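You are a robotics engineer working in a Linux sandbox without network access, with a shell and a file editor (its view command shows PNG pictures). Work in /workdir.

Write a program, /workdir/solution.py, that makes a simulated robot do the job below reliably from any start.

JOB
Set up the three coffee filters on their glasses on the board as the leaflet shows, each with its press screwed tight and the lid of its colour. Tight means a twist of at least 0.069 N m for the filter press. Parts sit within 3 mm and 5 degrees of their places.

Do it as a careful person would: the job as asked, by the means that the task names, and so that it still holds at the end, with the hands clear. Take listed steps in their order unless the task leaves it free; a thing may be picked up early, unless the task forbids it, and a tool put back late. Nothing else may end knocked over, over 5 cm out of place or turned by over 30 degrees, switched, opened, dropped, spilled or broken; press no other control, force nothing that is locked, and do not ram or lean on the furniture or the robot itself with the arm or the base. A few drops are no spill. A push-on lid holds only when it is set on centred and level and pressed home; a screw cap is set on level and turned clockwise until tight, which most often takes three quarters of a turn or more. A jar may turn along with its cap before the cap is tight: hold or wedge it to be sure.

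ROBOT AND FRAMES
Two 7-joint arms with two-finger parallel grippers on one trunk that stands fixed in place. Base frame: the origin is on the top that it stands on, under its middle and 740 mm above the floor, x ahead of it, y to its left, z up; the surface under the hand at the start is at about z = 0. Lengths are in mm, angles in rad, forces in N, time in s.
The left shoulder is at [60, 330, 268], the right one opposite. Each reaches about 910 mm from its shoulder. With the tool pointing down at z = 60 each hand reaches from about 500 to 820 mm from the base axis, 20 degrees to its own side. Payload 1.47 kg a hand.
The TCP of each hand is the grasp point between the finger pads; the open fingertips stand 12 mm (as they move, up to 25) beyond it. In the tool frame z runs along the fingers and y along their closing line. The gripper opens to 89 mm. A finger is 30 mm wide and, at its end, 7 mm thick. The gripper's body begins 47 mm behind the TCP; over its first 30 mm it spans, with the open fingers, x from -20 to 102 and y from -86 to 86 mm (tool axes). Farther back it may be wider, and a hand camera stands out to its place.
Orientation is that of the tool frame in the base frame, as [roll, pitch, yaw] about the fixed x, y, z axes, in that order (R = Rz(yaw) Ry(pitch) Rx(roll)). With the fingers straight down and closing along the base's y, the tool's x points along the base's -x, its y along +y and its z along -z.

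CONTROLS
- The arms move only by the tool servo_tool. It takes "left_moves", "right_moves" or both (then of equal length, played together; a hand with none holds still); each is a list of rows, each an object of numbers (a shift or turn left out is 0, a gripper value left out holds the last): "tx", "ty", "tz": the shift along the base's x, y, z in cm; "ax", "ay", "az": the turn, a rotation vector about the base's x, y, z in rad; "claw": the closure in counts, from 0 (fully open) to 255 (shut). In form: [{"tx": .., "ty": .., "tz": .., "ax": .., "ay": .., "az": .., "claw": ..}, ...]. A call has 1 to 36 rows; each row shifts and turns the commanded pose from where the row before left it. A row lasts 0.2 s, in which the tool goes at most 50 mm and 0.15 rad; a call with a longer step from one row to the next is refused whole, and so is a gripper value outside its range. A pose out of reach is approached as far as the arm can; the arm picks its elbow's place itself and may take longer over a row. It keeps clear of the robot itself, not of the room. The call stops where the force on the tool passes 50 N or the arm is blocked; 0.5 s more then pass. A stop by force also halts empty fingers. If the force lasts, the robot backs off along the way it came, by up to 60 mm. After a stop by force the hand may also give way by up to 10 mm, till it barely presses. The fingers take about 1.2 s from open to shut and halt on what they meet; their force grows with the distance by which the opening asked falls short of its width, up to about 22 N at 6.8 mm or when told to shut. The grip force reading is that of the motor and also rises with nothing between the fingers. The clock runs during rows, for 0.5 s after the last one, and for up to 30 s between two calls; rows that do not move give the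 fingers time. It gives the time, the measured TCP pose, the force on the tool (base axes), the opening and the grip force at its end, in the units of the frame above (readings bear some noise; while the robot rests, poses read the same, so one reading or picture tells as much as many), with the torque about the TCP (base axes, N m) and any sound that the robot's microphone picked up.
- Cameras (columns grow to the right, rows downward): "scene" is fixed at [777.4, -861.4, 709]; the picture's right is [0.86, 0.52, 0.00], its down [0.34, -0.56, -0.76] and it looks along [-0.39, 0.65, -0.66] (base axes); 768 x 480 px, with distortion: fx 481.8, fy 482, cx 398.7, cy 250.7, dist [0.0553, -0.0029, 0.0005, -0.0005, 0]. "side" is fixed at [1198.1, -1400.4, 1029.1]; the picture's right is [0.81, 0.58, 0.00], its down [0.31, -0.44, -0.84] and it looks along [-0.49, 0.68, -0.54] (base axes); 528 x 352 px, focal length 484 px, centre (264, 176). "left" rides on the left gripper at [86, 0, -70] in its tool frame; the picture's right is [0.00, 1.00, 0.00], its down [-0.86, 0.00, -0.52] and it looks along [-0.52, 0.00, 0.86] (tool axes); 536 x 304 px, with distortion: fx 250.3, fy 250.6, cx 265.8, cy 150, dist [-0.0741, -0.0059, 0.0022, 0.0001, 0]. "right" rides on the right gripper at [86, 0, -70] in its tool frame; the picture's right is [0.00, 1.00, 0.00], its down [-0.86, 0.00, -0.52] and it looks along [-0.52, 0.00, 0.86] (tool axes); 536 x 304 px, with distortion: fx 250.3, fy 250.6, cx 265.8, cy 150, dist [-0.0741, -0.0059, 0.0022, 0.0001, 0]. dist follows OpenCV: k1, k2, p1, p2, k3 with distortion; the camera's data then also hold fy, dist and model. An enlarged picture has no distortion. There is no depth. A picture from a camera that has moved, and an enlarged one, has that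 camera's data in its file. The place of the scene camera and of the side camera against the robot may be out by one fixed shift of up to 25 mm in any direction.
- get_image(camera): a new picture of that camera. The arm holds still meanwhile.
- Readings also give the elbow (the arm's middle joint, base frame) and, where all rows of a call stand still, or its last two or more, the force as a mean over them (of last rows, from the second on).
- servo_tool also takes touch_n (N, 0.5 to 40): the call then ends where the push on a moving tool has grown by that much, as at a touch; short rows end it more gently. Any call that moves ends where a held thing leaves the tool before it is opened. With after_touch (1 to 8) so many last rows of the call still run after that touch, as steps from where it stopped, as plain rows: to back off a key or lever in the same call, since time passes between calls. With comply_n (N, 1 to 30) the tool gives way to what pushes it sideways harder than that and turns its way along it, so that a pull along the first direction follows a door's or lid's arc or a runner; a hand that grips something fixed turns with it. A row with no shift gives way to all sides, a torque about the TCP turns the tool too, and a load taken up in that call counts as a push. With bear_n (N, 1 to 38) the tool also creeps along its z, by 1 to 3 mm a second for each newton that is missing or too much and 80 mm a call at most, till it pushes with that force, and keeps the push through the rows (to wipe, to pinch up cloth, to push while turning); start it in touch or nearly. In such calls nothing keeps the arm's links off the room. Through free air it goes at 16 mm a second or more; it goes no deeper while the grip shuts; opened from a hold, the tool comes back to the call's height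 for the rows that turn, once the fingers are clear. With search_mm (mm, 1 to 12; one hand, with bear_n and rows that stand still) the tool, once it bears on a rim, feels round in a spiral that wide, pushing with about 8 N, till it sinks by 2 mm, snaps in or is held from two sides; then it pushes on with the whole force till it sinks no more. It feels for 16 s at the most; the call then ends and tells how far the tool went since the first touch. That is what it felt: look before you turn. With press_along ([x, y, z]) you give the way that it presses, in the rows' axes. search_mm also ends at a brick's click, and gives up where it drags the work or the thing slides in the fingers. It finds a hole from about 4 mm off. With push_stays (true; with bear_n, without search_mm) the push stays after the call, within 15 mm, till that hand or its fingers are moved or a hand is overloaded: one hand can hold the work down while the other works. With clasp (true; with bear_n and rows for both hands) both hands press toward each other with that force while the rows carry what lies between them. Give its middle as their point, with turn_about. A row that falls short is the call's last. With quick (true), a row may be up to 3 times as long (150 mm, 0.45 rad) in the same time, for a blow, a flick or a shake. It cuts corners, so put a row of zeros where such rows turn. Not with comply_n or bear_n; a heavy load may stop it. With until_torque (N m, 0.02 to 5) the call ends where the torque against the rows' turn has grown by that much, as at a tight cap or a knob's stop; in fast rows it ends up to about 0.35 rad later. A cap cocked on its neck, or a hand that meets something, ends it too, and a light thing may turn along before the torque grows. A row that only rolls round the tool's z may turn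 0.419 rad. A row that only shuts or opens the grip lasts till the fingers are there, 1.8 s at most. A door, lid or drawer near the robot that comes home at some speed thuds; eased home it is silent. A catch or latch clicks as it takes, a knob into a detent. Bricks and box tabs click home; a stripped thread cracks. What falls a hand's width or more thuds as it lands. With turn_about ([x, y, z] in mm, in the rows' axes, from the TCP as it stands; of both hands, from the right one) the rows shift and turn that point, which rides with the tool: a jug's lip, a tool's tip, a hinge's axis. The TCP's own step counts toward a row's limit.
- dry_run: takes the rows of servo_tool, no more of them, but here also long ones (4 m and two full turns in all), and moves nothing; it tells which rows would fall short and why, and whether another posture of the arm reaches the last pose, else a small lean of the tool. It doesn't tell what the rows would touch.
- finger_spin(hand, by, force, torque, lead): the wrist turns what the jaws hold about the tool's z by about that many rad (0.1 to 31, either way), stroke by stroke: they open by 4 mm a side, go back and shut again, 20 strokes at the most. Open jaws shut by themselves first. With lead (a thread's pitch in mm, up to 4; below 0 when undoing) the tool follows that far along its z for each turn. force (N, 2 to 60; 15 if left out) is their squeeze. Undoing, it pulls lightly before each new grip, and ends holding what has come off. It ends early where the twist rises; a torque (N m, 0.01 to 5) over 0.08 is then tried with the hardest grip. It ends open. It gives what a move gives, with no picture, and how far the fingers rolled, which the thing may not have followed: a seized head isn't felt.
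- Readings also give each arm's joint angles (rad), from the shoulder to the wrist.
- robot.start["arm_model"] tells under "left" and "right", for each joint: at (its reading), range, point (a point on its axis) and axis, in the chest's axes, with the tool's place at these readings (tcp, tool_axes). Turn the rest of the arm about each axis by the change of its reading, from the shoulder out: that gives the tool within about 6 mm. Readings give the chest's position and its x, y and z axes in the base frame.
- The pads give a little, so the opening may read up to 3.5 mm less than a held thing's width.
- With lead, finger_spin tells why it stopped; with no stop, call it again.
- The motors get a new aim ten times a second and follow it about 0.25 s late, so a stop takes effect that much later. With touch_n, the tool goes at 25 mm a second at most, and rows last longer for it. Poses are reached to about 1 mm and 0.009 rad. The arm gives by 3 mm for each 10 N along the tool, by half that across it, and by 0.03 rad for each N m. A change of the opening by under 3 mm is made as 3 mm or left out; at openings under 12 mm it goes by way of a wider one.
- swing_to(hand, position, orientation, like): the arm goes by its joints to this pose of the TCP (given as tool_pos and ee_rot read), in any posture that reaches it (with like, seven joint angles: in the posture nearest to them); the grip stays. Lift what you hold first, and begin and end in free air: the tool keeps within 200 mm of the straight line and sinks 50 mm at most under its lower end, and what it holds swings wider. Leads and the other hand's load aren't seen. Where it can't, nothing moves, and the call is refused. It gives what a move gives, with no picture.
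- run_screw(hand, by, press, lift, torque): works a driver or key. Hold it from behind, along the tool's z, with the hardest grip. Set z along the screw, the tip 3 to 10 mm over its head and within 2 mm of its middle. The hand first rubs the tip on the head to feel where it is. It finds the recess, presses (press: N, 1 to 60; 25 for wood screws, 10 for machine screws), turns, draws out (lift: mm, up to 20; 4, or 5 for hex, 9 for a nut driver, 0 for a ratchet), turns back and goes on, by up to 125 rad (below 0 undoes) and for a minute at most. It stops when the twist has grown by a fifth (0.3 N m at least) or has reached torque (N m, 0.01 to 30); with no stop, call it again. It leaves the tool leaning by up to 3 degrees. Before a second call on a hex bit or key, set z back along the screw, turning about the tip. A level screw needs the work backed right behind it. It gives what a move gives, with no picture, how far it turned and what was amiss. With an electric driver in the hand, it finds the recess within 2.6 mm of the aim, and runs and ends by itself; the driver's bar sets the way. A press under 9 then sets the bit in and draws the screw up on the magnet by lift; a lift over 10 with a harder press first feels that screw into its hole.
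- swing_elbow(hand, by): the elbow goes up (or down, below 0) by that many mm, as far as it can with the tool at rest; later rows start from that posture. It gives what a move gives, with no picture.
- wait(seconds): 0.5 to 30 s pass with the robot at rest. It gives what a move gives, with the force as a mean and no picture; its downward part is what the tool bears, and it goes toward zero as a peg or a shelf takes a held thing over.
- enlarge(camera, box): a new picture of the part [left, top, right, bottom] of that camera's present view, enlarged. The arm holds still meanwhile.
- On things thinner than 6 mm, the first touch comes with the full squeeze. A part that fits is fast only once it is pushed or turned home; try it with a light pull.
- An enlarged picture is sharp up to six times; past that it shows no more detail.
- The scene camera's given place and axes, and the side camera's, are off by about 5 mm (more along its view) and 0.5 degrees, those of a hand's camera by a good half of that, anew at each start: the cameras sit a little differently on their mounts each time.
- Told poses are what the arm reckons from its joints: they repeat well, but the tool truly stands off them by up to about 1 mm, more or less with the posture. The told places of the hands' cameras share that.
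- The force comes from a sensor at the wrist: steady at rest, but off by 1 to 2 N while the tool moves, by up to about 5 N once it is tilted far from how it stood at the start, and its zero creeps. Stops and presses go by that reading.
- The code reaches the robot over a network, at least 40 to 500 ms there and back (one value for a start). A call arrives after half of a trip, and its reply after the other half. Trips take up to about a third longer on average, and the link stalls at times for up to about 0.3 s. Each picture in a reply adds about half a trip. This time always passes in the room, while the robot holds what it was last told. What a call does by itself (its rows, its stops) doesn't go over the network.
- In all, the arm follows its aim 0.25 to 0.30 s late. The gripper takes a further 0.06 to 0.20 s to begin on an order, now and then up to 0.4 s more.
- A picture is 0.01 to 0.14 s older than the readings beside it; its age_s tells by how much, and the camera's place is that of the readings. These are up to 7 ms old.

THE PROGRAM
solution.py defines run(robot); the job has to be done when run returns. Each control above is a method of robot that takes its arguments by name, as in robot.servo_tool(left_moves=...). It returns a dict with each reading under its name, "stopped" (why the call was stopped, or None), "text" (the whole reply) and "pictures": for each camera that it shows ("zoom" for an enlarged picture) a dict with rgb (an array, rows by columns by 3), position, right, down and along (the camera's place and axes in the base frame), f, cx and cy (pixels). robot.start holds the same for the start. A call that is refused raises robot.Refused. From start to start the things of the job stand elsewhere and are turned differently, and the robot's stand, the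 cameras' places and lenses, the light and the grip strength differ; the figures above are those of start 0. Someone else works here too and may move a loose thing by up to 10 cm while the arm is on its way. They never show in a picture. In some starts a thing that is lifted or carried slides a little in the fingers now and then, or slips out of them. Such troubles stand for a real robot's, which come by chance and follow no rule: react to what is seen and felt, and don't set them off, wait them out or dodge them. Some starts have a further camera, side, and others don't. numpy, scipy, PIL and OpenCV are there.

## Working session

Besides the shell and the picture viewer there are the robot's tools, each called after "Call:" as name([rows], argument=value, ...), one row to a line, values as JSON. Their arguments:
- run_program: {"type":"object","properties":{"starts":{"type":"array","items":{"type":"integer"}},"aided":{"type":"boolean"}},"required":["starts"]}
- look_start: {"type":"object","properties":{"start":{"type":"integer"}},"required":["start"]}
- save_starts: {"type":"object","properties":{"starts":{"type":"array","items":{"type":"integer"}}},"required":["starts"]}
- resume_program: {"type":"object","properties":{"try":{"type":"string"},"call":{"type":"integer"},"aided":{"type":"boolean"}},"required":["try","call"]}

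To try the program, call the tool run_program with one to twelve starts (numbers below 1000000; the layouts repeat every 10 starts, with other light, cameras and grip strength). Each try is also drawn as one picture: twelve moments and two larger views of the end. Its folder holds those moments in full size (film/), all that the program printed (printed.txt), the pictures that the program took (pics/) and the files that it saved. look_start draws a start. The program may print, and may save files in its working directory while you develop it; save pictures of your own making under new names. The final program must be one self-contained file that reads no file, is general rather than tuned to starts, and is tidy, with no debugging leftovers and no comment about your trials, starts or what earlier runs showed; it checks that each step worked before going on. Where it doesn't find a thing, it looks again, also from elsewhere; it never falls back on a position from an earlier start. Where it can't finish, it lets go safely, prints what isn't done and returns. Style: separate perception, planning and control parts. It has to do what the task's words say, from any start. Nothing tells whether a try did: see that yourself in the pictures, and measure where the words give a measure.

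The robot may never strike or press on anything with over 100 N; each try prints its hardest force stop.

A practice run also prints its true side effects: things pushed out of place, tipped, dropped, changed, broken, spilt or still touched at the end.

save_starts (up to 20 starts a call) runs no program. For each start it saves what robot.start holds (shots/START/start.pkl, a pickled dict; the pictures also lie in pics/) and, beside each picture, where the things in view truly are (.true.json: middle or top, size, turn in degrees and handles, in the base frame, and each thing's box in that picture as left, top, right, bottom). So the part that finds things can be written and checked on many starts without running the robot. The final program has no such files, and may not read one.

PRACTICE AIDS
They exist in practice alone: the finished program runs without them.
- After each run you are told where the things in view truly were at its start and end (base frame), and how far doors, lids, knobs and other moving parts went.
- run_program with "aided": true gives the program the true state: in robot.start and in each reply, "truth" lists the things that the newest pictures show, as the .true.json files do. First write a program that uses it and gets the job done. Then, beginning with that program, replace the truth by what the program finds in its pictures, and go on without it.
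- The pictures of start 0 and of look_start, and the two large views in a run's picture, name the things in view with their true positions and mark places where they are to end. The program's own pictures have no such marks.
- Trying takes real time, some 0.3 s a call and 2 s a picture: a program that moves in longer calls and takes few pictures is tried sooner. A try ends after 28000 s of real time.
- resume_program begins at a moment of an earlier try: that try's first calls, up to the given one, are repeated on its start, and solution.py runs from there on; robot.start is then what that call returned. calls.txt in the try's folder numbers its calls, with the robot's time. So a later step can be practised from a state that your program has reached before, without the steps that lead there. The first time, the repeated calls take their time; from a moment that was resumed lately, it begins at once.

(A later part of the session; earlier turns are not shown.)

```bash
cd /workdir && cat src/30_view* src/34_find*
```

```text
# ======================================================================================
# Perception: pictures and their colours
# ======================================================================================

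class View:
    """A picture with the camera that took it.

    mount_error is the shift and turn, in the camera's axes, by which its told place is wrong;
    all views of one camera share it, so that a calibration mends the earlier ones too.
    """
    COARSE = 6

    def __init__(self, picture, mount_error=np.zeros(6)):
        self.rgb = np.ascontiguousarray(picture["rgb"][..., :3])
        self.told_position = np.array(picture["position"], float)
        self.told_axes = Rotation.from_matrix([picture["right"], picture["down"], picture["along"]]).as_matrix()
        self.mount_error = mount_error
        self.focal = np.array([picture["f"], picture.get("fy", picture["f"])], float)
        self.centre = np.array([picture["cx"], picture["cy"]], float)
        self.lens = np.array(picture.get("dist", np.zeros(5)), float)
        self.size = np.array(self.rgb.shape[1::-1])
        self.depth = np.full(self.size[::-1] // self.COARSE + 2, 1e4, np.float32)
        self.edge_fields = {}

    @property
    def position(self):
        return self.told_position + self.mount_error[:3] @ self.told_axes

    @property
    def axes(self):
        """right, down and along, as rows."""
        return turn(self.mount_error[3:]) @ self.told_axes

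    def project(self, points):
        return self.pixels((points - self.position) @ self.axes.T)

    def pixels(self, local):
        """Where points given in the camera's own axes show."""
        depth = np.maximum(local[..., 2], 1e-3)
        x, y = local[..., 0] / depth, local[..., 1] / depth
        r2 = np.minimum(x * x + y * y, 2.5)
        k1, k2, p1, p2, k3 = self.lens
        gain = 1 + r2 * (k1 + r2 * (k2 + r2 * k3))
        bent = np.stack([x * gain + 2 * p1 * x * y + p2 * (r2 + 2 * x * x),
                         y * gain + 2 * p2 * x * y + p1 * (r2 + 2 * y * y)], -1)
        return np.clip(bent * self.focal + self.centre, -1e4, 1e4)

    def shows(self, pixels, border=0):
        return np.all((pixels >= border) & (pixels <= self.size - 1 - border), -1)

    def pixels_per_mm(self, points):
        return self.focal[0] / np.maximum((points - self.position) @ self.axes[2], 20.0)

    def shade(self, bodies):
        """Notes how far each ray gets before one of these bodies blocks the view."""
        pixels = np.indices(self.depth.shape)[::-1].reshape(2, -1).T * float(self.COARSE)
        flat = cv2.undistortPoints(((pixels - self.centre) / self.focal)[:, None], np.eye(3), self.lens)[:, 0]
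        rays = unit(np.column_stack([flat, np.ones(len(flat))])) @ self.axes
        depth, reach, going = self.depth.reshape(-1), np.full(len(rays), 30.0), np.arange(len(rays))
        while len(going):
            free = distance_to(bodies, self.position + reach[going, None] * rays[going]) - 0.012 * reach[going]
            depth[going[free < 0]] = reach[going[free < 0]]
            reach[going] += np.maximum(free, 2 + 0.02 * reach[going])
            going = going[reach[going] < np.minimum(depth[going], 1500)]

    def sees(self, points, pixels=None):
        pixels = self.project(points) if pixels is None else pixels
        depth = sample(self.depth, pixels / self.COARSE, cv2.INTER_NEAREST)
        return self.shows(pixels) & (np.sum((points - self.position) ** 2, -1) < depth ** 2)

    def read(self, paint, points):
        """How much these points look like a kind of surface; NaN where they are not in sight."""
        pixels = self.project(points)
        return np.where(self.sees(points, pixels), sample(self.paint[paint], pixels), np.nan)

    @cached_property
    def light(self):
        return np.log(cv2.GaussianBlur(self.rgb.astype(np.float32), (0, 0), 0.6) + 10)

    def edge_field(self, blur):
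        """Per pixel, a vector at twice the angle of the edge there, of length near 1 on a clear edge."""
        if blur not in self.edge_fields:
            smooth = cv2.GaussianBlur(self.light, (0, 0), blur)
            gx, gy = (cv2.Sobel(smooth, cv2.CV_32F, *order, scale=blur / 8) for order in ((1, 0), (0, 1)))
            doubled = np.stack([(gy * gy - gx * gx).sum(-1), -2 * (gx * gy).sum(-1)], -1)
            strength = np.sqrt(np.linalg.norm(doubled, axis=-1)) + 1e-6
            nearby = ndimage.maximum_filter(strength, int(4 * blur) | 1)
            self.edge_fields[blur] = (doubled / (strength * (nearby + 0.02))[..., None]).astype(np.float32)
        return self.edge_fields[blur]

    @cached_property
    def paint(self):
        """For each kind of surface, how much each pixel looks like it (0 to 1).

        Tints are taken against the green of the table, which cancels the camera's colour cast.
        """
        level = self.light[..., 1]
        warm, cool = self.light[..., 0] - level, self.light[..., 2] - level
        green = (warm < -0.15) & (warm > -0.6) & (cool < -0.04) & (cool > -0.45) & (level > 4)
        table = [np.median(c[green]) for c in (warm, cool, level)] if green.mean() > 0.04 else [-0.27, -0.17, 4.95]
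        warm, cool, level = warm - table[0], cool - table[1], level - table[2]
        pale = 0.85 * warm + 0.53 * cool
        tinted = ramp(np.abs(0.53 * warm - 0.85 * cool), 0.12, 0.2)
        return {
            "table": (1 - ramp(pale, 0.07, 0.13)) * (1 - tinted) * ramp(pale, -0.6, -0.5) * ramp(level, -1.3, -1.0),
            "pale": ramp(pale, -0.15, 0.35) * (1 - ramp(pale, 0.55, 0.65)) * (1 - tinted) * ramp(level, -0.9, -0.6),
            "paper": ramp(pale, 0.15, 0.22) * (1 - ramp(warm, 0.5, 0.6)) * ramp(level, -0.5, -0.2),
            "red": ramp(warm, 0.85, 1.1) * ramp(cool, -1.1, -0.9),
            "gold": ramp(-cool, 0.6, 0.9) * ramp(warm, 0.1, 0.25) * (1 - ramp(warm, 0.8, 0.95)),
            "blue": ramp(cool, 0.35, 0.5) * (1 - ramp(warm, -0.1, 0.1)),
            "wood": ramp(warm, 0.4, 0.5) * (1 - ramp(warm, 1.0, 1.15)) * (1 - ramp(cool, 0.1, 0.2))
            * (1 - ramp(level, -0.1, 0.1))}


def ramp(value, low, high):
    return np.clip((value - low) / (high - low), 0, 1).astype(np.float32)


def sample(image, pixels, method=cv2.INTER_LINEAR):
    flat = pixels.reshape(-1, 2).astype(np.float32)
    padded = np.resize(flat, (len(flat) // 1000 + 1, 1000, 2))
    values = cv2.remap(image, padded, None, method, borderValue=(np.nan,) * 4)
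    return values.reshape(-1, *image.shape[2:])[:len(flat)].reshape(pixels.shape[:-1] + image.shape[2:])


def ground_grid(step, reach=1100):
    x, y = np.meshgrid(np.arange(-reach / 2, reach, step), np.arange(-reach, reach, step), indexing="ij")
    return np.stack([x, y, np.zeros_like(x)], -1).astype(float)


def table_outline(views):
    """The corners of the convex patch of table that these views show."""
    ground = ground_grid(10)
    seen = np.any([view.read("table", ground) > 0.5 for view in views], 0)
    seen = ndimage.binary_opening(seen, np.ones((5, 5)))
    if not seen.any():
        return np.zeros((0, 3))
    patches = ndimage.label(ndimage.binary_dilation(seen, iterations=12))[0]
    points = ground[seen & (patches == np.argmax(np.bincount(patches[seen])))]
    return points[cv2.convexHull(points[:, :2].astype(np.float32), returnPoints=False).ravel()]


# ======================================================================================
# Perception: finding the leaflet, the board and the parts by their colours
# ======================================================================================

def seen_mean(values):
    """The mean over the last axis of the values in sight, and which share of them is."""
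    seen = np.isfinite(values)
    return np.where(seen, values, 0).sum(-1) / np.maximum(seen.sum(-1), 1), seen.mean(-1)


def lattice(*axes):
    return np.stack(np.meshgrid(*axes, indexing="ij"), -1).reshape(-1, len(axes)).astype(float)


def climb(score, start, steps, rounds):
    """Follows a score uphill on ever finer lattices: the best arguments and their score."""
    offsets = lattice(*[(0, -1, 1)] * len(start)) * steps
    for _ in range(rounds):
        for _ in range(6):
            scores = score(start + offsets)
            start = start + offsets[np.argmax(scores)]
            if np.argmax(scores) == 0:
                break
        offsets = offsets / 2
    return start, scores.max()


def placed(poses, points):
    """Points given in a thing's own axes, for each (x, y, yaw) of that thing."""
    x, y, yaw = poses.T[..., None]
    c, s = np.cos(yaw), np.sin(yaw)
    return np.stack([x + c * points[:, 0] - s * points[:, 1], y + s * points[:, 0] + c * points[:, 1],
                     points[:, 2] + 0 * x], -1)


class Pattern:
    """A rigid thing on the table, as two sets of points that must each show their paint."""

    def __init__(self, first, second, anchor):
        self.patches, self.anchor = (first, second), np.array([anchor], float)

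    def score(self, views, poses, stride=1):
        total, weight = 0, 0.3
        for view in views:
            (a, a_seen), (b, b_seen) = (seen_mean(view.read(paint, placed(poses, points[::stride])))
                                        for paint, points in self.patches)
            total, weight = total + a * b * a_seen * b_seen, weight + a_seen * b_seen
        return total / weight

    def find(self, views):
        """The best (x, y, yaw) and its score. The anchor is a point with the first paint."""
        ground = ground_grid(12).reshape(-1, 3)
        votes, _ = seen_mean(np.stack([view.read(self.patches[0][0], ground + self.anchor * UP) for view in views], -1))
        spots = ground[np.argsort(-votes)[:min(2500, max(1, np.sum(votes > 0.3)))]]
        poses = lattice(np.zeros(1), np.zeros(1), np.arange(48) * np.pi / 24)
        poses[:, :2] = -placed(poses, self.anchor)[:, 0, :2]
        poses = (spots[:, None] + poses).reshape(-1, 3)
        poses = poses[np.argsort(-self.score(views, poses, 7))[:3000]]
        return self.refine(views, poses[np.argmax(self.score(views, poses))])

    def refine(self, views, pose):
        return climb(lambda poses: self.score(views, poses), pose, np.array([8, 8, 0.05]), 4)


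def leaflet_pattern():
    """The three dark boards printed on the leaflet, and the blank paper about them."""
    dark = np.vstack([lattice(np.linspace(60, 189, 10), (51, 89)), lattice((61, 103, 146, 188), (62, 78)),
                      np.linspace((-186, 202), (-120, 183), 8), np.linspace((-80, 58), (20, 27), 8)])
    blank = np.vstack([lattice(np.linspace(62, 190, 7), (25, 39, 101, 115)), lattice((48, 204), (52, 70, 88)),
                       np.linspace((-176, 220), (-116, 204), 5), np.linspace((-192, 184), (-132, 163), 5),
                       np.linspace((-88, 42), (-10, 15), 5), lattice((70, 130, 190), (288,))])
    flat = Leaflet(np.zeros(3), 0.0)
    return Pattern(("wood", flat.at(*dark.T)), ("paper", flat.at(*blank.T)), flat.at(103, 70))


def board_pattern():
    """The board's top and the table about it."""
    inside = np.vstack([lattice(np.linspace(-145, 145, 13), (-45, 45), (20,)),
                        lattice((-145, -135, -45, 45, 135, 145), (-22, 0, 22), (20,))])
    outside = np.vstack([lattice(np.linspace(-145, 145, 13), (-62, 62), (10,)),
                         lattice((-163, 163), np.linspace(-45, 45, 9), (10,))])
    return Pattern(("wood", inside), ("table", outside), (45, 0, 20))


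LEAFLET_PATTERN, BOARD_PATTERN = leaflet_pattern(), board_pattern()
PANEL = np.array([[81.0, 70.0], [124.5, 70.0], [168.0, 70.0]])


def read_colours(view, leaflet):
    """The colours of the three filters in the leaflet's view from above, left to right; or None."""
    spots = PANEL[:, None] + 8 * heading(np.arange(12) * np.pi / 6)[:, :2]
    points = leaflet.at(spots[..., 0], spots[..., 1])
    shares = np.array([np.nan_to_num(view.read(colour, points)).mean(-1) for colour in COLOURS])
    rows, columns = linear_sum_assignment(-shares.T)
    return [COLOURS[i] for i in columns] if shares[columns, rows].min() > 0.25 else None


@lru_cache(None)
def silhouettes(shape):
    """Offsets from the middle that lie inside and just outside the outline, for every 10 degrees of view."""
    inside, outside = [], []
    for angle in np.radians(np.arange(0, 181, 10)):
        mask = np.zeros((161, 161), np.uint8)
        for z in np.arange(0.25, shape.height, 0.5):
            radius = shape.radius_at(z)
            cv2.ellipse(mask, (80, round(80 + (z - shape.height / 2) * np.sin(angle))),
                        (round(radius), round(radius * abs(np.cos(angle)))), 0, 0, 360, 1, -1)
        beyond = ndimage.distance_transform_edt(mask == 0) - ndimage.distance_transform_edt(mask)
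        for points, chosen in ((inside, beyond < -2.5), (outside, (beyond > 4) & (beyond < 9))):
            offsets = np.argwhere(chosen)[:, ::-1] - 80.0
            points.append(offsets[(np.arange(40) * 0.618034 % 1 * len(offsets)).astype(int)])
    return np.array(inside), np.array(outside)


def likeness(view, shape, colour, middles, axis=UP):
    """How well a part at each of these places explains the picture (up to 1), and how well it is seen."""
    rays = unit(view.position - middles)
    across = unit(np.cross(axis, rays) + 1e-6)
    plane = np.stack([across, np.cross(rays, across)], -2)
    which = np.round(np.degrees(np.arccos(np.clip(np.sum(rays * axis, -1), -1, 1))) / 10).astype(int)
    inside, outside = (view.read(colour, middles[:, None] + offsets[which] @ plane) for offsets in silhouettes(shape))
    behind = np.sort(outside, -1)[np.arange(len(outside)), np.isfinite(outside).sum(-1) // 2, None]
    (covered, seen), (spilled, seen_about) = (seen_mean(ramp(v - behind, 0.04, 0.16)) for v in (inside, outside))
    return covered - spilled, ramp(seen, 0.5, 0.9) * ramp(seen_about, 0.3, 0.7)


KINDS = [(GLASS, "pale"), (PRESS, "pale")] + [(shape, colour) for shape in (CUP, LID) for colour in COLOURS]


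class Chart:
    """Gathers from views, for each spot of the table, the evidence that a part stands there."""
    STEP = 4

    def __init__(self, table, level, fallen=()):
        """level gives the height of the top at points of the table; fallen holds the kinds that may be lying."""
        self.fallen = fallen
        low, high = table.min(0), table.max(0)
        x, y = np.meshgrid(*(np.arange(low[i], high[i], self.STEP) for i in (0, 1)), indexing="ij")
        self.ground = np.stack([x, y, 0 * x], -1)
        self.ground[..., 2] = level(self.ground)
        self.on_table = within(table, self.ground, 15)
        self.evidence = {kind: np.zeros(x.shape) for kind in KINDS}
        self.looks = {kind: np.zeros(x.shape) for kind in KINDS}

    def add(self, view):
        for shape, colour in KINDS:
            middles = self.ground + shape.height / 2 * UP
            core = view.read(colour, middles)
            seen = ndimage.uniform_filter(np.isfinite(core).astype(float), 9)
            sharp = ramp(view.pixels_per_mm(middles) * unit(view.position - middles)[..., 2], 0.15, 0.4)
            weight, score = ramp(seen, 0.7, 1) * sharp, np.zeros(core.shape)
            darkest = ndimage.minimum_filter(ndimage.uniform_filter(np.nan_to_num(core, nan=1), 3), 25)
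            likely = (ndimage.uniform_filter(np.nan_to_num(core), 7) - darkest > 0.09) & self.on_table & (weight > 0)
            if likely.any():
                axes = shape.resting_axes(12) if (shape, colour) in self.fallen else [UP]
                spots = self.ground[likely]
                scores, shares = np.stack([likeness(view, shape, colour, spots + shape.middle_height(axis) * UP, axis)
                                           for axis in axes], 1)
                score[likely] = np.max(scores * (shares >= 0.8 * shares[0]), 0)
                weight[likely] *= shares[0]
            self.evidence[shape, colour] += weight * np.maximum(score, 0)
            self.looks[shape, colour] += weight

    def looks_at(self, points):
        """How many good looks these points of the table have had."""
        cells = (points - self.ground[0, 0])[..., 1::-1] / self.STEP
        return np.nan_to_num(sample(np.minimum.reduce(list(self.looks.values())), cells))

    def parts(self, least=0.3):
        """The parts that the evidence points to, the surest first, each with its score and its count of looks."""
        found = []
        for kind in KINDS:
            score = self.evidence[kind] / (self.looks[kind] + 0.25)
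            peaks = (score > least) & (score == ndimage.maximum_filter(score, 9))
            found += [(Thing(*kind, self.ground[i]), score[i], self.looks[kind][i]) for i in zip(*np.nonzero(peaks))]
        kept = []
        for entry in sorted(found, key=lambda entry: -entry[1] - 0.2 * (entry[0].shape is GLASS and entry[1] > 0.5)):
            if not any(overlap(entry[0], thing) for thing, _, _ in kept):
                kept.append(entry)
        return kept


def overlap(one, another):
    return np.linalg.norm((one.middle - another.middle)[:2]) < 0.8 * (one.shape.radius + another.shape.radius)


def explains(part, sign):
    """Whether a part accounts for a sign on the chart."""
    return part.colour == sign.colour and np.linalg.norm((part.middle - sign.middle)[:2]) < (16 if part.standing else 20)


def within(corners, points, margin):
    """Which points lie at least so far inside a convex outline."""
    outward = heading(np.arange(72) * np.pi / 36)
    return np.all(points @ outward.T < (corners @ outward.T).max(0) - margin, -1)
```

```bash
cd /workdir && cat src/37_fit*
```

```text
# ======================================================================================
# Perception: measuring a thing by its edges
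# ======================================================================================

def edges(view, thing):
    """Points on those rims and sides of a thing that the camera faces, with their directions."""
    shape, frame = thing.shape, frame_along(thing.axis)
    eye = (view.position - thing.foot) @ frame
    points, directions = [], []
    for radius, z in shape.rims:
        angles = np.linspace(0, 2 * np.pi, int(2.5 * radius), endpoint=False)
        points.append(radius * heading(angles) + z * UP)
        directions.append(heading(angles + np.pi / 2))
    for (low_radius, low), (high_radius, high) in zip(shape.outline, shape.outline[1:]):
        if high - low < 3:
            continue
        z, slope = np.arange(low + 1, high, 2.5), (high_radius - low_radius) / (high - low)
        radius = low_radius + slope * (z - low)
        cosine = (radius + slope * (eye[2] - z)) / (np.hypot(*eye[:2]) + 1e-6)
        z, radius, cosine = (x[np.abs(cosine) < 1] for x in (z, radius, cosine))
        for sign in (-1, 1):
            outward = heading(np.arctan2(eye[1], eye[0]) + sign * np.arccos(cosine))
            points.append(radius[:, None] * outward + z[:, None] * UP)
            directions.append(slope * outward + UP)
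    points, directions = np.vstack(points), np.vstack(directions)
    if shape is not GLASS or thing.lean > 0.8:
        way = points[:, None] + np.arange(1.5, 80, 1.0)[:, None] * unit(eye - points)[:, None]
        facing = np.all(np.hypot(way[..., 0], way[..., 1]) > shape.radius_at(way[..., 2]) - 0.4, 1)
        points, directions = points[facing], directions[facing]
    return thing.foot + points @ frame.T, directions @ frame.T


def edge_score(view, thing, moves, pivot, blur):
    """A function that rates amounts of small moves of a thing by how well its edges then lie on the picture's."""
    points, directions = edges(view, thing)
    seen = view.sees(points)
    if seen.sum() < min(0.3 * len(seen), 30):
        return None
    points, directions = points[seen], directions[seen]
    pixels = view.project(points)
    along = unit(view.project(points + 0.1 * directions) - pixels)
    expected = np.column_stack([along[:, 0] ** 2 - along[:, 1] ** 2, 2 * along[:, 0] * along[:, 1]])
    motion = np.array([view.project(points + move[:3] + np.cross(move[3:], points - pivot)) - pixels for move in moves])
    found = view.edge_field(round(max(0.8, blur * view.pixels_per_mm(thing.middle)), 1))
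    return lambda amounts: np.mean(np.sum(
        np.nan_to_num(sample(found, pixels + np.tensordot(amounts, motion, 1))) * expected, -1), -1)


def fit(views, thing, shifts, tilts=(), pivot=None, grain=1.0):
    """Moves a thing till its edges lie on the pictures': the moved thing and the match (0 to 1).

    shifts holds (direction, range in mm) and tilts (axis through the pivot, range in rad);
    the search goes in steps of about grain mm.
    """
    pivot = thing.middle if pivot is None else pivot
    moves = grain * np.array([[*d, 0, 0, 0] for d, _ in shifts] + [[0, 0, 0, *(0.025 * a)] for a, _ in tilts])
    ranges = np.array([r for _, r in shifts] + [r / 0.025 for _, r in tilts]) / grain + 1e-6
    match = 0.0
    for blur, coarse in ((0.7, True), (0.35, False), (0.35, False)):
        scores = [score for view in views if (score := edge_score(view, thing, moves, pivot, blur * grain))]
        if not scores:
            return thing, 0.0

        def mean_score(amounts):
            return np.mean([score(amounts) for score in scores], 0)

        start = np.zeros(len(moves))
        if coarse:
            trials = lattice(*(np.arange(-int(r), int(r) + 1) for r in ranges))
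            start = trials[np.argmax(mean_score(trials))]
        amounts, match = climb(mean_score, start, 0.5, 1 if coarse else 4)
        shift, rotation = amounts @ moves[:, :3], turn(amounts @ moves[:, 3:])
        thing = replace(thing, foot=pivot + shift + rotation @ (thing.foot - pivot), axis=rotation @ thing.axis)
    return thing, match


GOOD_MATCH = 0.25


def slide_fit(views, thing, reach):
    """A fit in which the thing only slides and turns on what it rests on."""
    turning = [(UP, 0.15)] if np.hypot(*thing.axis[:2]) > 0.1 else []
    return fit(views, thing, [((1, 0, 0), reach), ((0, 1, 0), reach)], turning)


def free_fit(views, thing, grains=(1.0,)):
    """A fit in which the thing may also rise and tip."""
    match = 0.0
    for grain in grains:
        tipping = [(axis, 0.075 * grain) for axis in frame_along(thing.axis).T[:2]]
        thing, match = fit(views, thing, [(axis, 2 * grain) for axis in np.eye(3)], tipping, grain=grain)
    return thing, match


def measure(view, thing, reach):
    """A thing found again within so many mm at its known height, or None."""
    found, match = slide_fit([view], thing, reach)
    return found if match > GOOD_MATCH else None


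def sits(views, thing):
    """Whether a thing stands just where it should."""
    found, match = free_fit(views, thing, (1.5, 1.0))
    return match > GOOD_MATCH and found.lean < 0.07 and np.all(np.abs(found.middle - thing.middle) < 3.5)


def identify(views, kinds, near, level=None):
    """The part of one of these kinds whose middle is near this point, however it lies; or None.

    Given the level of a top, the ways to rest on that are tried first.
    """
    def seen_likeness(shape, colour, middles, axis):
        scores, shares = np.stack([likeness(view, shape, colour, middles, axis) for view in views], 1)
        return (scores * shares).sum(0) / (shares.sum(0) + 0.25)

    def best_fit(poses, fitting):
        guesses = []
        for shape, colour, axis, middles in poses:
            scores = seen_likeness(shape, colour, middles, axis) * (middles[:, 2] > shape.middle_height(axis) - 4)
            guesses.append((scores.max(), Thing.about(shape, colour, middles[scores.argmax()], axis)))
        fits = [(*fitting(guess), score) for score, guess in sorted(guesses, key=lambda g: -g[0])[:20] if score > 0.3]
        fits = [found for found in fits if found[0].level > -5]
        return max(fits, key=lambda found: found[1] + 0.3 * found[2], default=(None, 0.0, 0.0))[:2]

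    part, match = None, 0.0
    if level is not None:
        about = near * FLAT + lattice(*[np.arange(-20, 21, 4)] * 2, (level,))
        part, match = best_fit([(shape, colour, axis, about + shape.middle_height(axis) * UP) for shape, colour in kinds
                                for axis in shape.resting_axes(24)], lambda guess: slide_fit(views, guess, 4))
    if match < 0.4:
        about = near + lattice(*[np.arange(-24, 25, 6)] * 3)
        axes = [leaning(np.arccos(1 - i / 45), 2.4 * i) for i in range(91)]
        leant, its_match = best_fit([(shape, colour, axis, about) for shape, colour in kinds for axis in axes],
                                    lambda guess: free_fit(views, guess, (2.5, 1.0)))
        if its_match > match + 0.08:
            part, match = leant, its_match
    return part if match > GOOD_MATCH else None


def calibrate(views, rings):
    """Sets the mount error that these views share so that all agree on the rings; returns the rings.

    The priors are the stated errors of a hand's camera. Returns None if too few rings are seen.
    """
    error = views[0].mount_error
    prior = np.array([3.0, 3.0, 3.0, 0.005, 0.005, 0.005])
    for reach in (12, 3):
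        sightings = [(view, i, view.project(found.top)) for view in views for i, ring in enumerate(rings)
                     if (found := measure(view, ring, reach))]
        if len(sightings) < 8 or len({i for _, i, _ in sightings}) < len(rings):
            return None

        def misses(unknowns):
            error[:] = unknowns[:6] * prior
            tops = np.column_stack([unknowns[6:].reshape(-1, 2), [ring.top[2] for ring in rings]])
            off = [(view.project(tops[i]) - pixel) / view.pixels_per_mm(tops[i]) for view, i, pixel in sightings]
            return np.concatenate([*off, 0.25 * unknowns[:6]])

        start = np.concatenate([error / prior, *(ring.foot[:2] for ring in rings)])
        solution = least_squares(misses, start, loss="soft_l1", f_scale=0.7).x
        misses(solution)
        rings = [replace(ring, foot=np.append(xy, RING.seat)) for ring, xy in zip(rings, solution[6:].reshape(-1, 2))]
    return rings
```

```bash
cd /workdir && cat src/60_hand* src/70_cell*
```

```text
# ======================================================================================
# Control: one arm with its gripper and camera
# ======================================================================================

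class Trouble(Exception):
    """A step did not work out as planned."""


class Hand:
    MOST_ROWS = 36
    SAG_DOWN, SAG_OUT, SAG_LEAN = 0.7, 0.17, 0.0008     # mm and rad for each newton of a downward push

    def __init__(self, robot, side, readings):
        self.robot, self.side, self.readings = robot, side, readings
        self.arm = Arm(robot.start["arm_model"][side], np.array(robot.start["chest position"], float))
        self.mount_error = np.zeros(6)
        self.lens = robot.start["pictures"][side]
        self.aim, self.aim_axes = self.position, self.axes      # the commanded pose, which rows start from

    def reading(self, name):
        return np.array(self.readings[f"{self.side}_{name}"], float)

    @property
    def posture(self):
        return self.reading("joint angles")

    @property
    def position(self):
        return self.reading("tool_pos")

    @property
    def axes(self):
        return Rotation.from_euler("xyz", self.reading("ee_rot")).as_matrix()

    @property
    def gap(self):
        return float(self.reading("finger_gap"))

    def call(self, control, **arguments):
        try:
            reply = getattr(self.robot, control)(**arguments)
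        except self.robot.Refused as refusal:
            raise Trouble(f"{control} was refused: {refusal}") from None
        self.readings.update(reply)
        return reply

    def servo(self, rows, **options):
        """Plays rows, each a shift and a turn. Returns why the arm stopped early, or None."""
        moves = [dict(zip(("tx", "ty", "tz", "ax", "ay", "az"), map(float, (*shift / 10, *rotation))))
                 for shift, rotation in rows]
        for first in range(0, len(moves), self.MOST_ROWS):
            chunk = {f"{self.side}_moves": moves[first:first + self.MOST_ROWS]}
            if stopped := self.call("servo_tool", **chunk, **options)["stopped"]:
                break
        for shift, rotation in rows:
            self.aim, self.aim_axes = self.aim + shift, turn(rotation) @ self.aim_axes
        self.review_aim()
        return stopped

    def review_aim(self):
        """The reading scatters about the commanded pose; it is trusted only where the two clearly part."""
        off = self.position - self.aim
        self.aim = self.aim + np.where(np.abs(off) > 1.8, off, 0)
        if np.linalg.norm(turn_between(self.aim_axes, self.axes)) > 0.02:
            self.aim_axes = self.axes

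    def rows_to(self, position, axes, speed):
        shift = position - self.aim
        rotation = np.zeros(3) if axes is None else turn_between(self.aim_axes, axes)
        count = int(max(np.linalg.norm(shift) / (0.2 * speed), np.linalg.norm(rotation) / 0.1)) + 1
        return [(shift / count, rotation / count)] * count

    def glide(self, position, axes=None, speed=100):
        """Goes straight to a pose through free air."""
        stopped = self.servo(self.rows_to(position, axes, speed))
        if stopped or np.linalg.norm(position - self.position) > 6:
            raise Trouble(f"the {self.side} hand did not arrive: {stopped or 'out of reach'}")

    def back_off(self):
        """Draws back along the fingers and upward, as far as that is easy."""
        self.servo(self.rows_to(self.position + 30 * (UP - self.axes[:, 2]), None, 60), touch_n=8)

    def rise(self, height):
        """Goes straight up to this height, as far as that is easy."""
        if self.position[2] < height:
            self.servo(self.rows_to(self.position * FLAT + height * UP, None, 100))

    def feel(self, position, force, speed):
        """Goes straight toward a point. Returns whether it touched something on the way."""
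        stopped = self.servo(self.rows_to(position, None, speed), touch_n=force)
        if stopped and "as much as was asked" not in stopped:
            raise Trouble(f"the {self.side} hand was stopped: {stopped}")
        return bool(stopped)

    def swing(self, route):
        """Goes by straight joint paths through these postures, and comes to rest."""
        for posture in route:
            self.swing_to(posture)
        if route:
            self.call("wait", seconds=0.5)
            self.review_aim()

    def swing_to(self, posture):
        """A stretch that the robot refuses as a whole is done in halves."""
        position, axes = self.arm.pose(posture)
        try:
            stopped = self.call("swing_to", hand=self.side, position=position.tolist(), like=posture.tolist(),
                                orientation=Rotation.from_matrix(axes).as_euler("xyz").tolist())["stopped"]
        except Trouble:
            if travel(self.posture, posture) < 0.2:
                return self.glide(position, axes)
            self.swing_to((self.posture + posture) / 2)
            return self.swing_to(posture)
        self.aim, self.aim_axes = (self.position, self.axes) if stopped else (position, axes)
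        if stopped:
            raise Trouble(f"the {self.side} arm was stopped: {stopped}")

    def set_gap(self, gap):
        gap = min(gap, FULL_GAP)
        if abs(gap - self.gap) > 2:
            self.call("servo_tool", **{f"{self.side}_moves": [{"claw": round(255 * (1 - gap / FULL_GAP))}]})

    def picture(self):
        return View(self.call("get_image", camera=self.side)["pictures"][self.side], self.mount_error)

    def close_up(self, points):
        """An enlarged picture of these points."""
        right, down, along = CAMERA_AXES @ self.axes.T
        whole = View({**self.lens, "position": self.position + self.axes @ CAMERA_IN_TOOL,
                      "right": right, "down": down, "along": along}, self.mount_error)
        pixels = np.clip(whole.project(points), 0, whole.size)
        low, high = pixels.min(0), pixels.max(0)
        if min(high - low) < 16:
            return self.picture()
        reply = self.call("enlarge", camera=self.side, box=[int(x) for x in (*low, *high)])
        return View(reply["pictures"]["zoom"], self.mount_error)

    def fingers(self):
        """The hand's body as far as its own camera may see it."""
        spheres = hand_spheres(self.gap)
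        spheres = spheres[(spheres[:, 0] < 40) & (spheres[:, 2] > -90)]
        return balls(self.position + spheres[:, :3] @ self.axes.T, spheres[:, 3])

    def press_and_turn(self, point, force, angle, step, torque):
        """From a light touch at this point, presses down, turns clockwise and eases off again.

        Returns how far it turned and whether the twist grew by this torque. The arm sags and leans
        outward under the push, so the push grows in stages and the tool is steered back each time.
        """
        still, steered, righted = np.zeros((3, 3))
        inward = unit((self.arm.shoulder - point) * FLAT)
        stages = int(np.ceil(force / 9))
        for stage in range(1, stages + 1 + (stages > 1)):
            more = (stage <= stages) * force / stages * inward
            shift = (point - self.position) * FLAT + self.SAG_OUT * more
            rotation = (stages > 1) * np.cross(self.axes[:, 2], self.SAG_LEAN * more - UP)
            self.servo([(shift / 2, rotation / 2)] * 2 + [(still, still)], bear_n=force * min(stage / stages, 1))
            steered, righted = steered + shift, righted + rotation
        before, count = self.axes, int(np.ceil(angle / step))
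        stopped = self.servo([(still, -angle / count * turn(righted) @ UP)] * count, bear_n=force, until_torque=torque)
        if stopped and "torque" not in stopped:
            raise Trouble(f"the {self.side} hand was stopped: {stopped}")
        turned = (0.3 - turn_between(before, self.axes)[2]) % (2 * np.pi) - 0.3
        if not stopped:
            self.servo([((self.SAG_DOWN * force * UP - steered) / 3, -righted / 3)] * 3)
        return turned, bool(stopped)

    def roll_back(self, position, angle):
        count = int(abs(angle) / 0.4) + 1
        self.glide(position)
        self.servo([(np.zeros(3), angle / count * UP)] * count)


# ======================================================================================
# Control: both arms in the room
# ======================================================================================

class Team:
    """Moves the hands among the known things and takes their pictures."""

    def __init__(self, robot):
        readings = dict(robot.start)
        self.hands = {side: Hand(robot, side, readings) for side in HANDS}
        self.busy = HANDS[0]
        filled = []
        for hand in self.hands.values():
            centres, radii = hand.arm.bulk(hand.posture[None])
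            filled.append(centres[0, :, None] + radii[:, None, None] * heading(np.arange(12) * np.pi / 6))
        table = table_outline([View(picture) for picture in robot.start["pictures"].values()])
        self.world = World(table, np.reshape(filled, (-1, 3)))
        self.planner = Planner(self.world, {side: hand.arm for side, hand in self.hands.items()})

    def partner(self, hand):
        return self.hands[other(hand.side)]

    def postures(self):
        return {side: hand.posture for side, hand in self.hands.items()}

    def rests(self):
        return {side: self.planner.rest(side, hand.posture) for side, hand in self.hands.items()}

    def route(self, hand, posture, hold=None):
        space = self.planner.space(hand.side, self.partner(hand).posture, hand.gap, hold)
        return [] if travel(hand.posture, posture) < 0.03 else space.route(hand.posture, posture)

    def go(self, hand, posture, hold=None):
        route = self.route(hand, posture, hold)
        if route is None:
            raise Trouble(f"the {hand.side} arm has no free way")
        hand.swing(route)

    def engage(self, side, rests):
        """Gives the table to this hand."""
        self.busy = side
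        self.go(self.hands[other(side)], rests[other(side)])
        return self.hands[side]

    def picture(self, hand):
        """A wide view in which all but the table and its loose things is masked."""
        view = hand.picture()
        view.shade([hand.fingers(), upright_cylinder(hand.arm.shoulder, BASE_RADIUS, BASE_TOP), *MAST,
                    *self.planner.other_arm(hand.side, self.partner(hand).posture)])
        return view

    def close_up(self, hand, thing, behind=(), held=None, margin=1.35):
        """An enlarged view of a thing, in which what may hide it is masked."""
        view = hand.close_up(thing.middle + margin * (skin(thing) - thing.middle))
        near = [another for another in self.world.things() if another is not thing and another not in behind
                and np.linalg.norm((another.foot - thing.foot) * FLAT) < 160]
        bodies = [hand.fingers(), *MAST, *(body for another in near for body in solid(another))]
        if held:
            heights = np.linspace(0, held.shape.height, 9)
            bodies.append(balls(held.at(heights), held.shape.radius_at(np.clip(heights, 1, heights[-1] - 1))))
        view.shade(bodies)
        return view


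class Survey:
    """Finds the leaflet, the board and the parts with the hands' cameras."""
    TILTS = np.radians([10, 31, 52])

    def __init__(self, team):
        self.team, self.world = team, team.world
        self.views = []             # wide views that have not been charted yet
        self.calibrated = set()

    def face(self, hands, targets, distance, gain, tilts=TILTS):
        """Takes one of these hands to the reachable viewpoint that gain(cameras, axes, side) rates best."""
        options = []
        for hand in hands:
            q, cameras, axes = self.team.planner.viewpoints(
                hand.side, self.team.partner(hand).posture, np.atleast_2d(targets), distance, tilts)
            if len(q):
                merits = gain(cameras, axes, hand.side) - 0.08 * travel(hand.posture, q) - 0.1 * np.abs(q[:, 2])
                options += [(merit, hand, posture) for merit, posture in zip(merits, q)]
        for _, hand, posture in sorted(options, key=lambda option: -option[0])[:8]:
            if (route := self.team.route(hand, posture)) is not None:
                hand.set_gap(FULL_GAP)
                hand.swing(route)
                return hand
        return None

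    def look(self, *viewpoint):
        """A wide view from such a viewpoint, or None."""
        if hand := self.face(*viewpoint):
            self.views.append(self.team.picture(hand))
        return hand and self.views[-1]

    def close_ups(self, points, behind):
        """For each of these points, close views from two sides. behind holds for each the things not to mask."""
        centre, rays, sides, views = np.mean(points, 0), [], [], []

        def gain(cameras, _, side):
            ray = unit(cameras - centre)
            apart = np.min([np.linalg.norm(ray - earlier, axis=1) for earlier in rays] + [np.full(len(ray), 0.8)], 0)
            return 3 * apart - 2 * np.abs(ray[:, 2] - 0.85) + 0.4 * (side in sides)

        for distance in (240, 240, 330, 330):
            if len(views) < 2 and (hand := self.face(self.team.hands.values(), centre, distance + 20 * len(points),
                                                     gain, np.radians([-10, 5, 31, 55]))):
                views.append([self.team.close_up(hand, Thing.about(GLASS, "", point, UP), things, margin=2.0)
                              for point, things in zip(points, behind)])
                rays.append(unit(views[-1][0].position - centre))
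                sides.append(hand.side)
        return list(zip(*views))

    def explore(self, ground, need):
        """Looks at those points of the table that need it most, and lowers their need."""
        def shown(cameras, axes):
            local = (ground - cameras[:, None]) @ axes.transpose(0, 2, 1)
            x, y = local[..., 0] / local[..., 2], local[..., 1] / local[..., 2]
            near = np.linalg.norm(ground - cameras[:, None], axis=-1) < 1.5 * cameras[:, None, 2]
            return (np.abs(x) < 0.85) & (y > -0.52) & (y < 0.25) & near & (local[..., 2] > 0)

        def gain(cameras, axes, side):
            worth = shown(cameras, axes) * need
            merit, partner = worth.sum(1) / 3, self.team.hands[other(side)]
            for i in np.argsort(-merit)[:40]:
                seen = np.nonzero(worth[i])[0]
                merit[i] = need[seen] @ self.team.planner.in_sight(side, partner.posture, cameras[i], ground[seen])
            return merit / np.sort(need)[-250:].sum() * 3

        targets, left = [], need.copy()
        for _ in range(8):
            targets.append(ground[np.argmax(left)])
            left *= np.linalg.norm(ground - targets[-1], axis=1) > 130
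        view = self.look(self.team.hands.values(), np.array(targets), 300 + max(self.world.unknown_below, 120), gain)
        need *= np.where(shown(view.position[None], view.axes[None])[0] & view.sees(ground), 0.3, 0.9) if view else (
            np.where(left > 0, 1, 0.3))
        return view

    def locate(self, pattern, facing, accept):
        """A pattern's pose, from a view of its own. facing(pose) gives the point to aim at and its normal."""
        ground = self.world.table_points(20)
        need, tried = np.ones(len(ground)), []
        for attempt in range(12):
            scene = View(self.team.hands[self.team.busy].call("get_image", camera="scene")["pictures"]["scene"])
            pose, score = max((pattern.find(views) for views in ([scene], self.views) if views), key=lambda f: f[1])
            if score < 0.3 or attempt % 3 == 2:
                self.explore(ground, need)
                continue
            point, normal = facing(pose)

            def gain(cameras, axes, _):
                return -axes[:, 2] @ normal - sum(np.linalg.norm(cameras - place, axis=1) < 120 for place in tried)

            view = self.look(self.team.hands.values(), point, 400, gain, np.radians([-30, -10, 10, 31, 52]))
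            if view:
                tried.append(view.position)
                pose, score = pattern.find([view])
                if score > 0.45 and (result := accept(view, pose)):
                    return result
        raise Trouble("the leaflet or the board was not found")

    def find_leaflet(self):
        """Returns the colours that the leaflet shows, from its left to its right."""
        def facing(pose):
            self.world.leaflet = Leaflet(pose * FLAT, pose[2])
            return self.world.leaflet.at(40, 110), self.world.leaflet.normal

        def accept(view, pose):
            facing(pose)
            return read_colours(view, self.world.leaflet)

        colours = self.locate(LEAFLET_PATTERN, facing, accept)
        self.world.unknown_below = GLASS.height + 10
        for view in self.views:
            view.shade(self.world.tall_bodies())
        return colours

    def find_board(self):
        colours = self.find_leaflet()

        def accept(view, pose):
            along = heading(pose[2]) * np.sign(np.cos(pose[2] - self.world.leaflet.yaw))
            rings = [measure(view, Thing(RING, "gold", pose * FLAT + i * RING_SPACING * along + RING.seat * UP), 12)
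                     for i in (-1, 0, 1)]
            return all(rings) and rings

        rings = self.locate(BOARD_PATTERN, lambda pose: (pose * FLAT + RING.seat * UP, UP), accept)
        self.world.stations = [Station([ring], colour) for ring, colour in zip(rings, colours)]

    def calibrate(self, side):
        """Mends one camera's place from views of the rings that differ as much as they can."""
        hand, views = self.team.engage(side, self.team.rests()), []
        rings = [station.ring for station in self.world.stations]

        def gain(cameras, axes, _):
            apart = [np.linalg.norm(turn_between(view.axes, axes), axis=1) for view in views]
            return np.min(apart + [np.full(len(axes), 1.4)], 0)

        for distance in (300, 210, 210, 300, 210, 260, 260, 350, 350):
            views += filter(None, [self.look([hand], rings[1].top, distance, gain, np.radians([0, 31, 55]))])
            if len(views) >= 5 and (found := calibrate(views, rings)):
                for station, ring in zip(self.world.stations, found):
                    station.stack[0] = ring
                return self.calibrated.add(side)
        raise Trouble(f"the {side} camera could not be calibrated on the board")

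    def mask(self, view):
        stacks = [body for station in self.world.stations for thing in station.stack for body in solid(thing)]
        view.shade(self.world.tall_bodies() + self.world.board() + stacks)
        return view

    def find_parts(self, fallen):
        """Looks over the table till every part that is not yet in place has been seen well.

        If parts may have fallen, each that turns up in a new place is examined.
        """
        world = self.world
        perched = [part for part in world.loose if part.level > RING.seat + 12]
        known = [(part, part) for part in world.loose if part not in perched]
        lying = {kind for station in world.stations for kind in station.wanted() if fallen and kind[1] == "pale"}
        ground, chart = world.table_points(20), Chart(world.table, world.level, lying)
        need = 0.02 + np.exp(-np.sum((ground - world.stations[1].ring.foot) ** 2, 1) / 450 ** 2)
        world.unknown_below = GLASS.height + 10
        for _ in range(18):
            while self.views:
                chart.add(self.mask(self.views.pop()))
            need = np.minimum(need, 0.3 ** chart.looks_at(ground))
            world.loose, unexamined = list(perched), []
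            for sign, score, looks in chart.parts():
                results = [part for spot, part in known if explains(spot, sign)]
                if score < 0.5 or looks < 1.4:
                    if looks < 2.5 and sign.kind in world.missing():
                        need[np.argmin(np.linalg.norm(ground - sign.foot, axis=1))] += 30 * score ** 2
                elif fallen and not results:
                    unexamined.append(sign)
                elif (part := results[-1] if fallen else sign) and part.kind in world.missing():
                    world.loose += [part] * (part not in world.loose)
            missing = world.missing()
            if not missing:
                break
            if sign := next((sign for sign in unexamined if any(sign.colour == colour for _, colour in missing)), None):
                known.append((sign, self.examine(sign.middle, [kind for kind in KINDS if kind[1] == sign.colour])))
            else:
                self.explore(ground, need)
        world.unknown_below = 0

    def examine(self, near, kinds):
        """The part of one of these kinds that rests near this point, or None."""
        for views in self.close_ups([near], [()]):
            return identify(views, kinds, near, self.world.level(near))
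        return None

    def review_stations(self):
        """Makes sure of what stands on each ring, and notes the parts that have landed there."""
        world = self.world
        tops = [station.socket.top for station in world.stations]
        for station, views in zip(world.stations, self.close_ups(tops, [station.stack for station in world.stations])):
            while not (stray := self.stray(station, views)) and station.socket is not station.ring:
                if sits(views, station.socket):
                    break
                station.take_off(station.socket)
            if stray:
                seated = replace(stray, foot=station.seat(stray.shape), axis=UP)
                if stray.kind in station.wanted()[:1] and sits(views, seated):
                    station.stack.append(seated)
                else:
                    world.loose.append(stray)

    def stray(self, station, views):
        """A missing part that lies on top of this station, or None."""
        kinds = list(self.world.missing())
        part = identify(views, kinds, station.socket.top + 14 * UP) if kinds else None
        if part and not any(thing.shape is part.shape and np.linalg.norm(thing.middle - part.middle) < 12
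                            for thing in self.world.things()):
            return part
        return None

    def unchanged(self, hand):
        """Whether a fresh view from this hand shows the loose things where they are believed to be."""
        chart = Chart(self.world.table, self.world.level)
        chart.add(self.mask(self.team.picture(hand)))
        signs, standing = chart.parts(0.2), [part for part in self.world.loose if part.standing and part.level < 5]
        for sign, score, _ in signs:
            if score > 0.6 and not any(np.linalg.norm((sign.middle - part.middle)[:2]) < (16 if part in standing else 45)
                                       for part in self.world.loose):
                return False
        return all(chart.looks_at(part.foot) < 0.9 or any(overlap(sign, part) for sign, _, _ in signs)
                   for part in standing)
```

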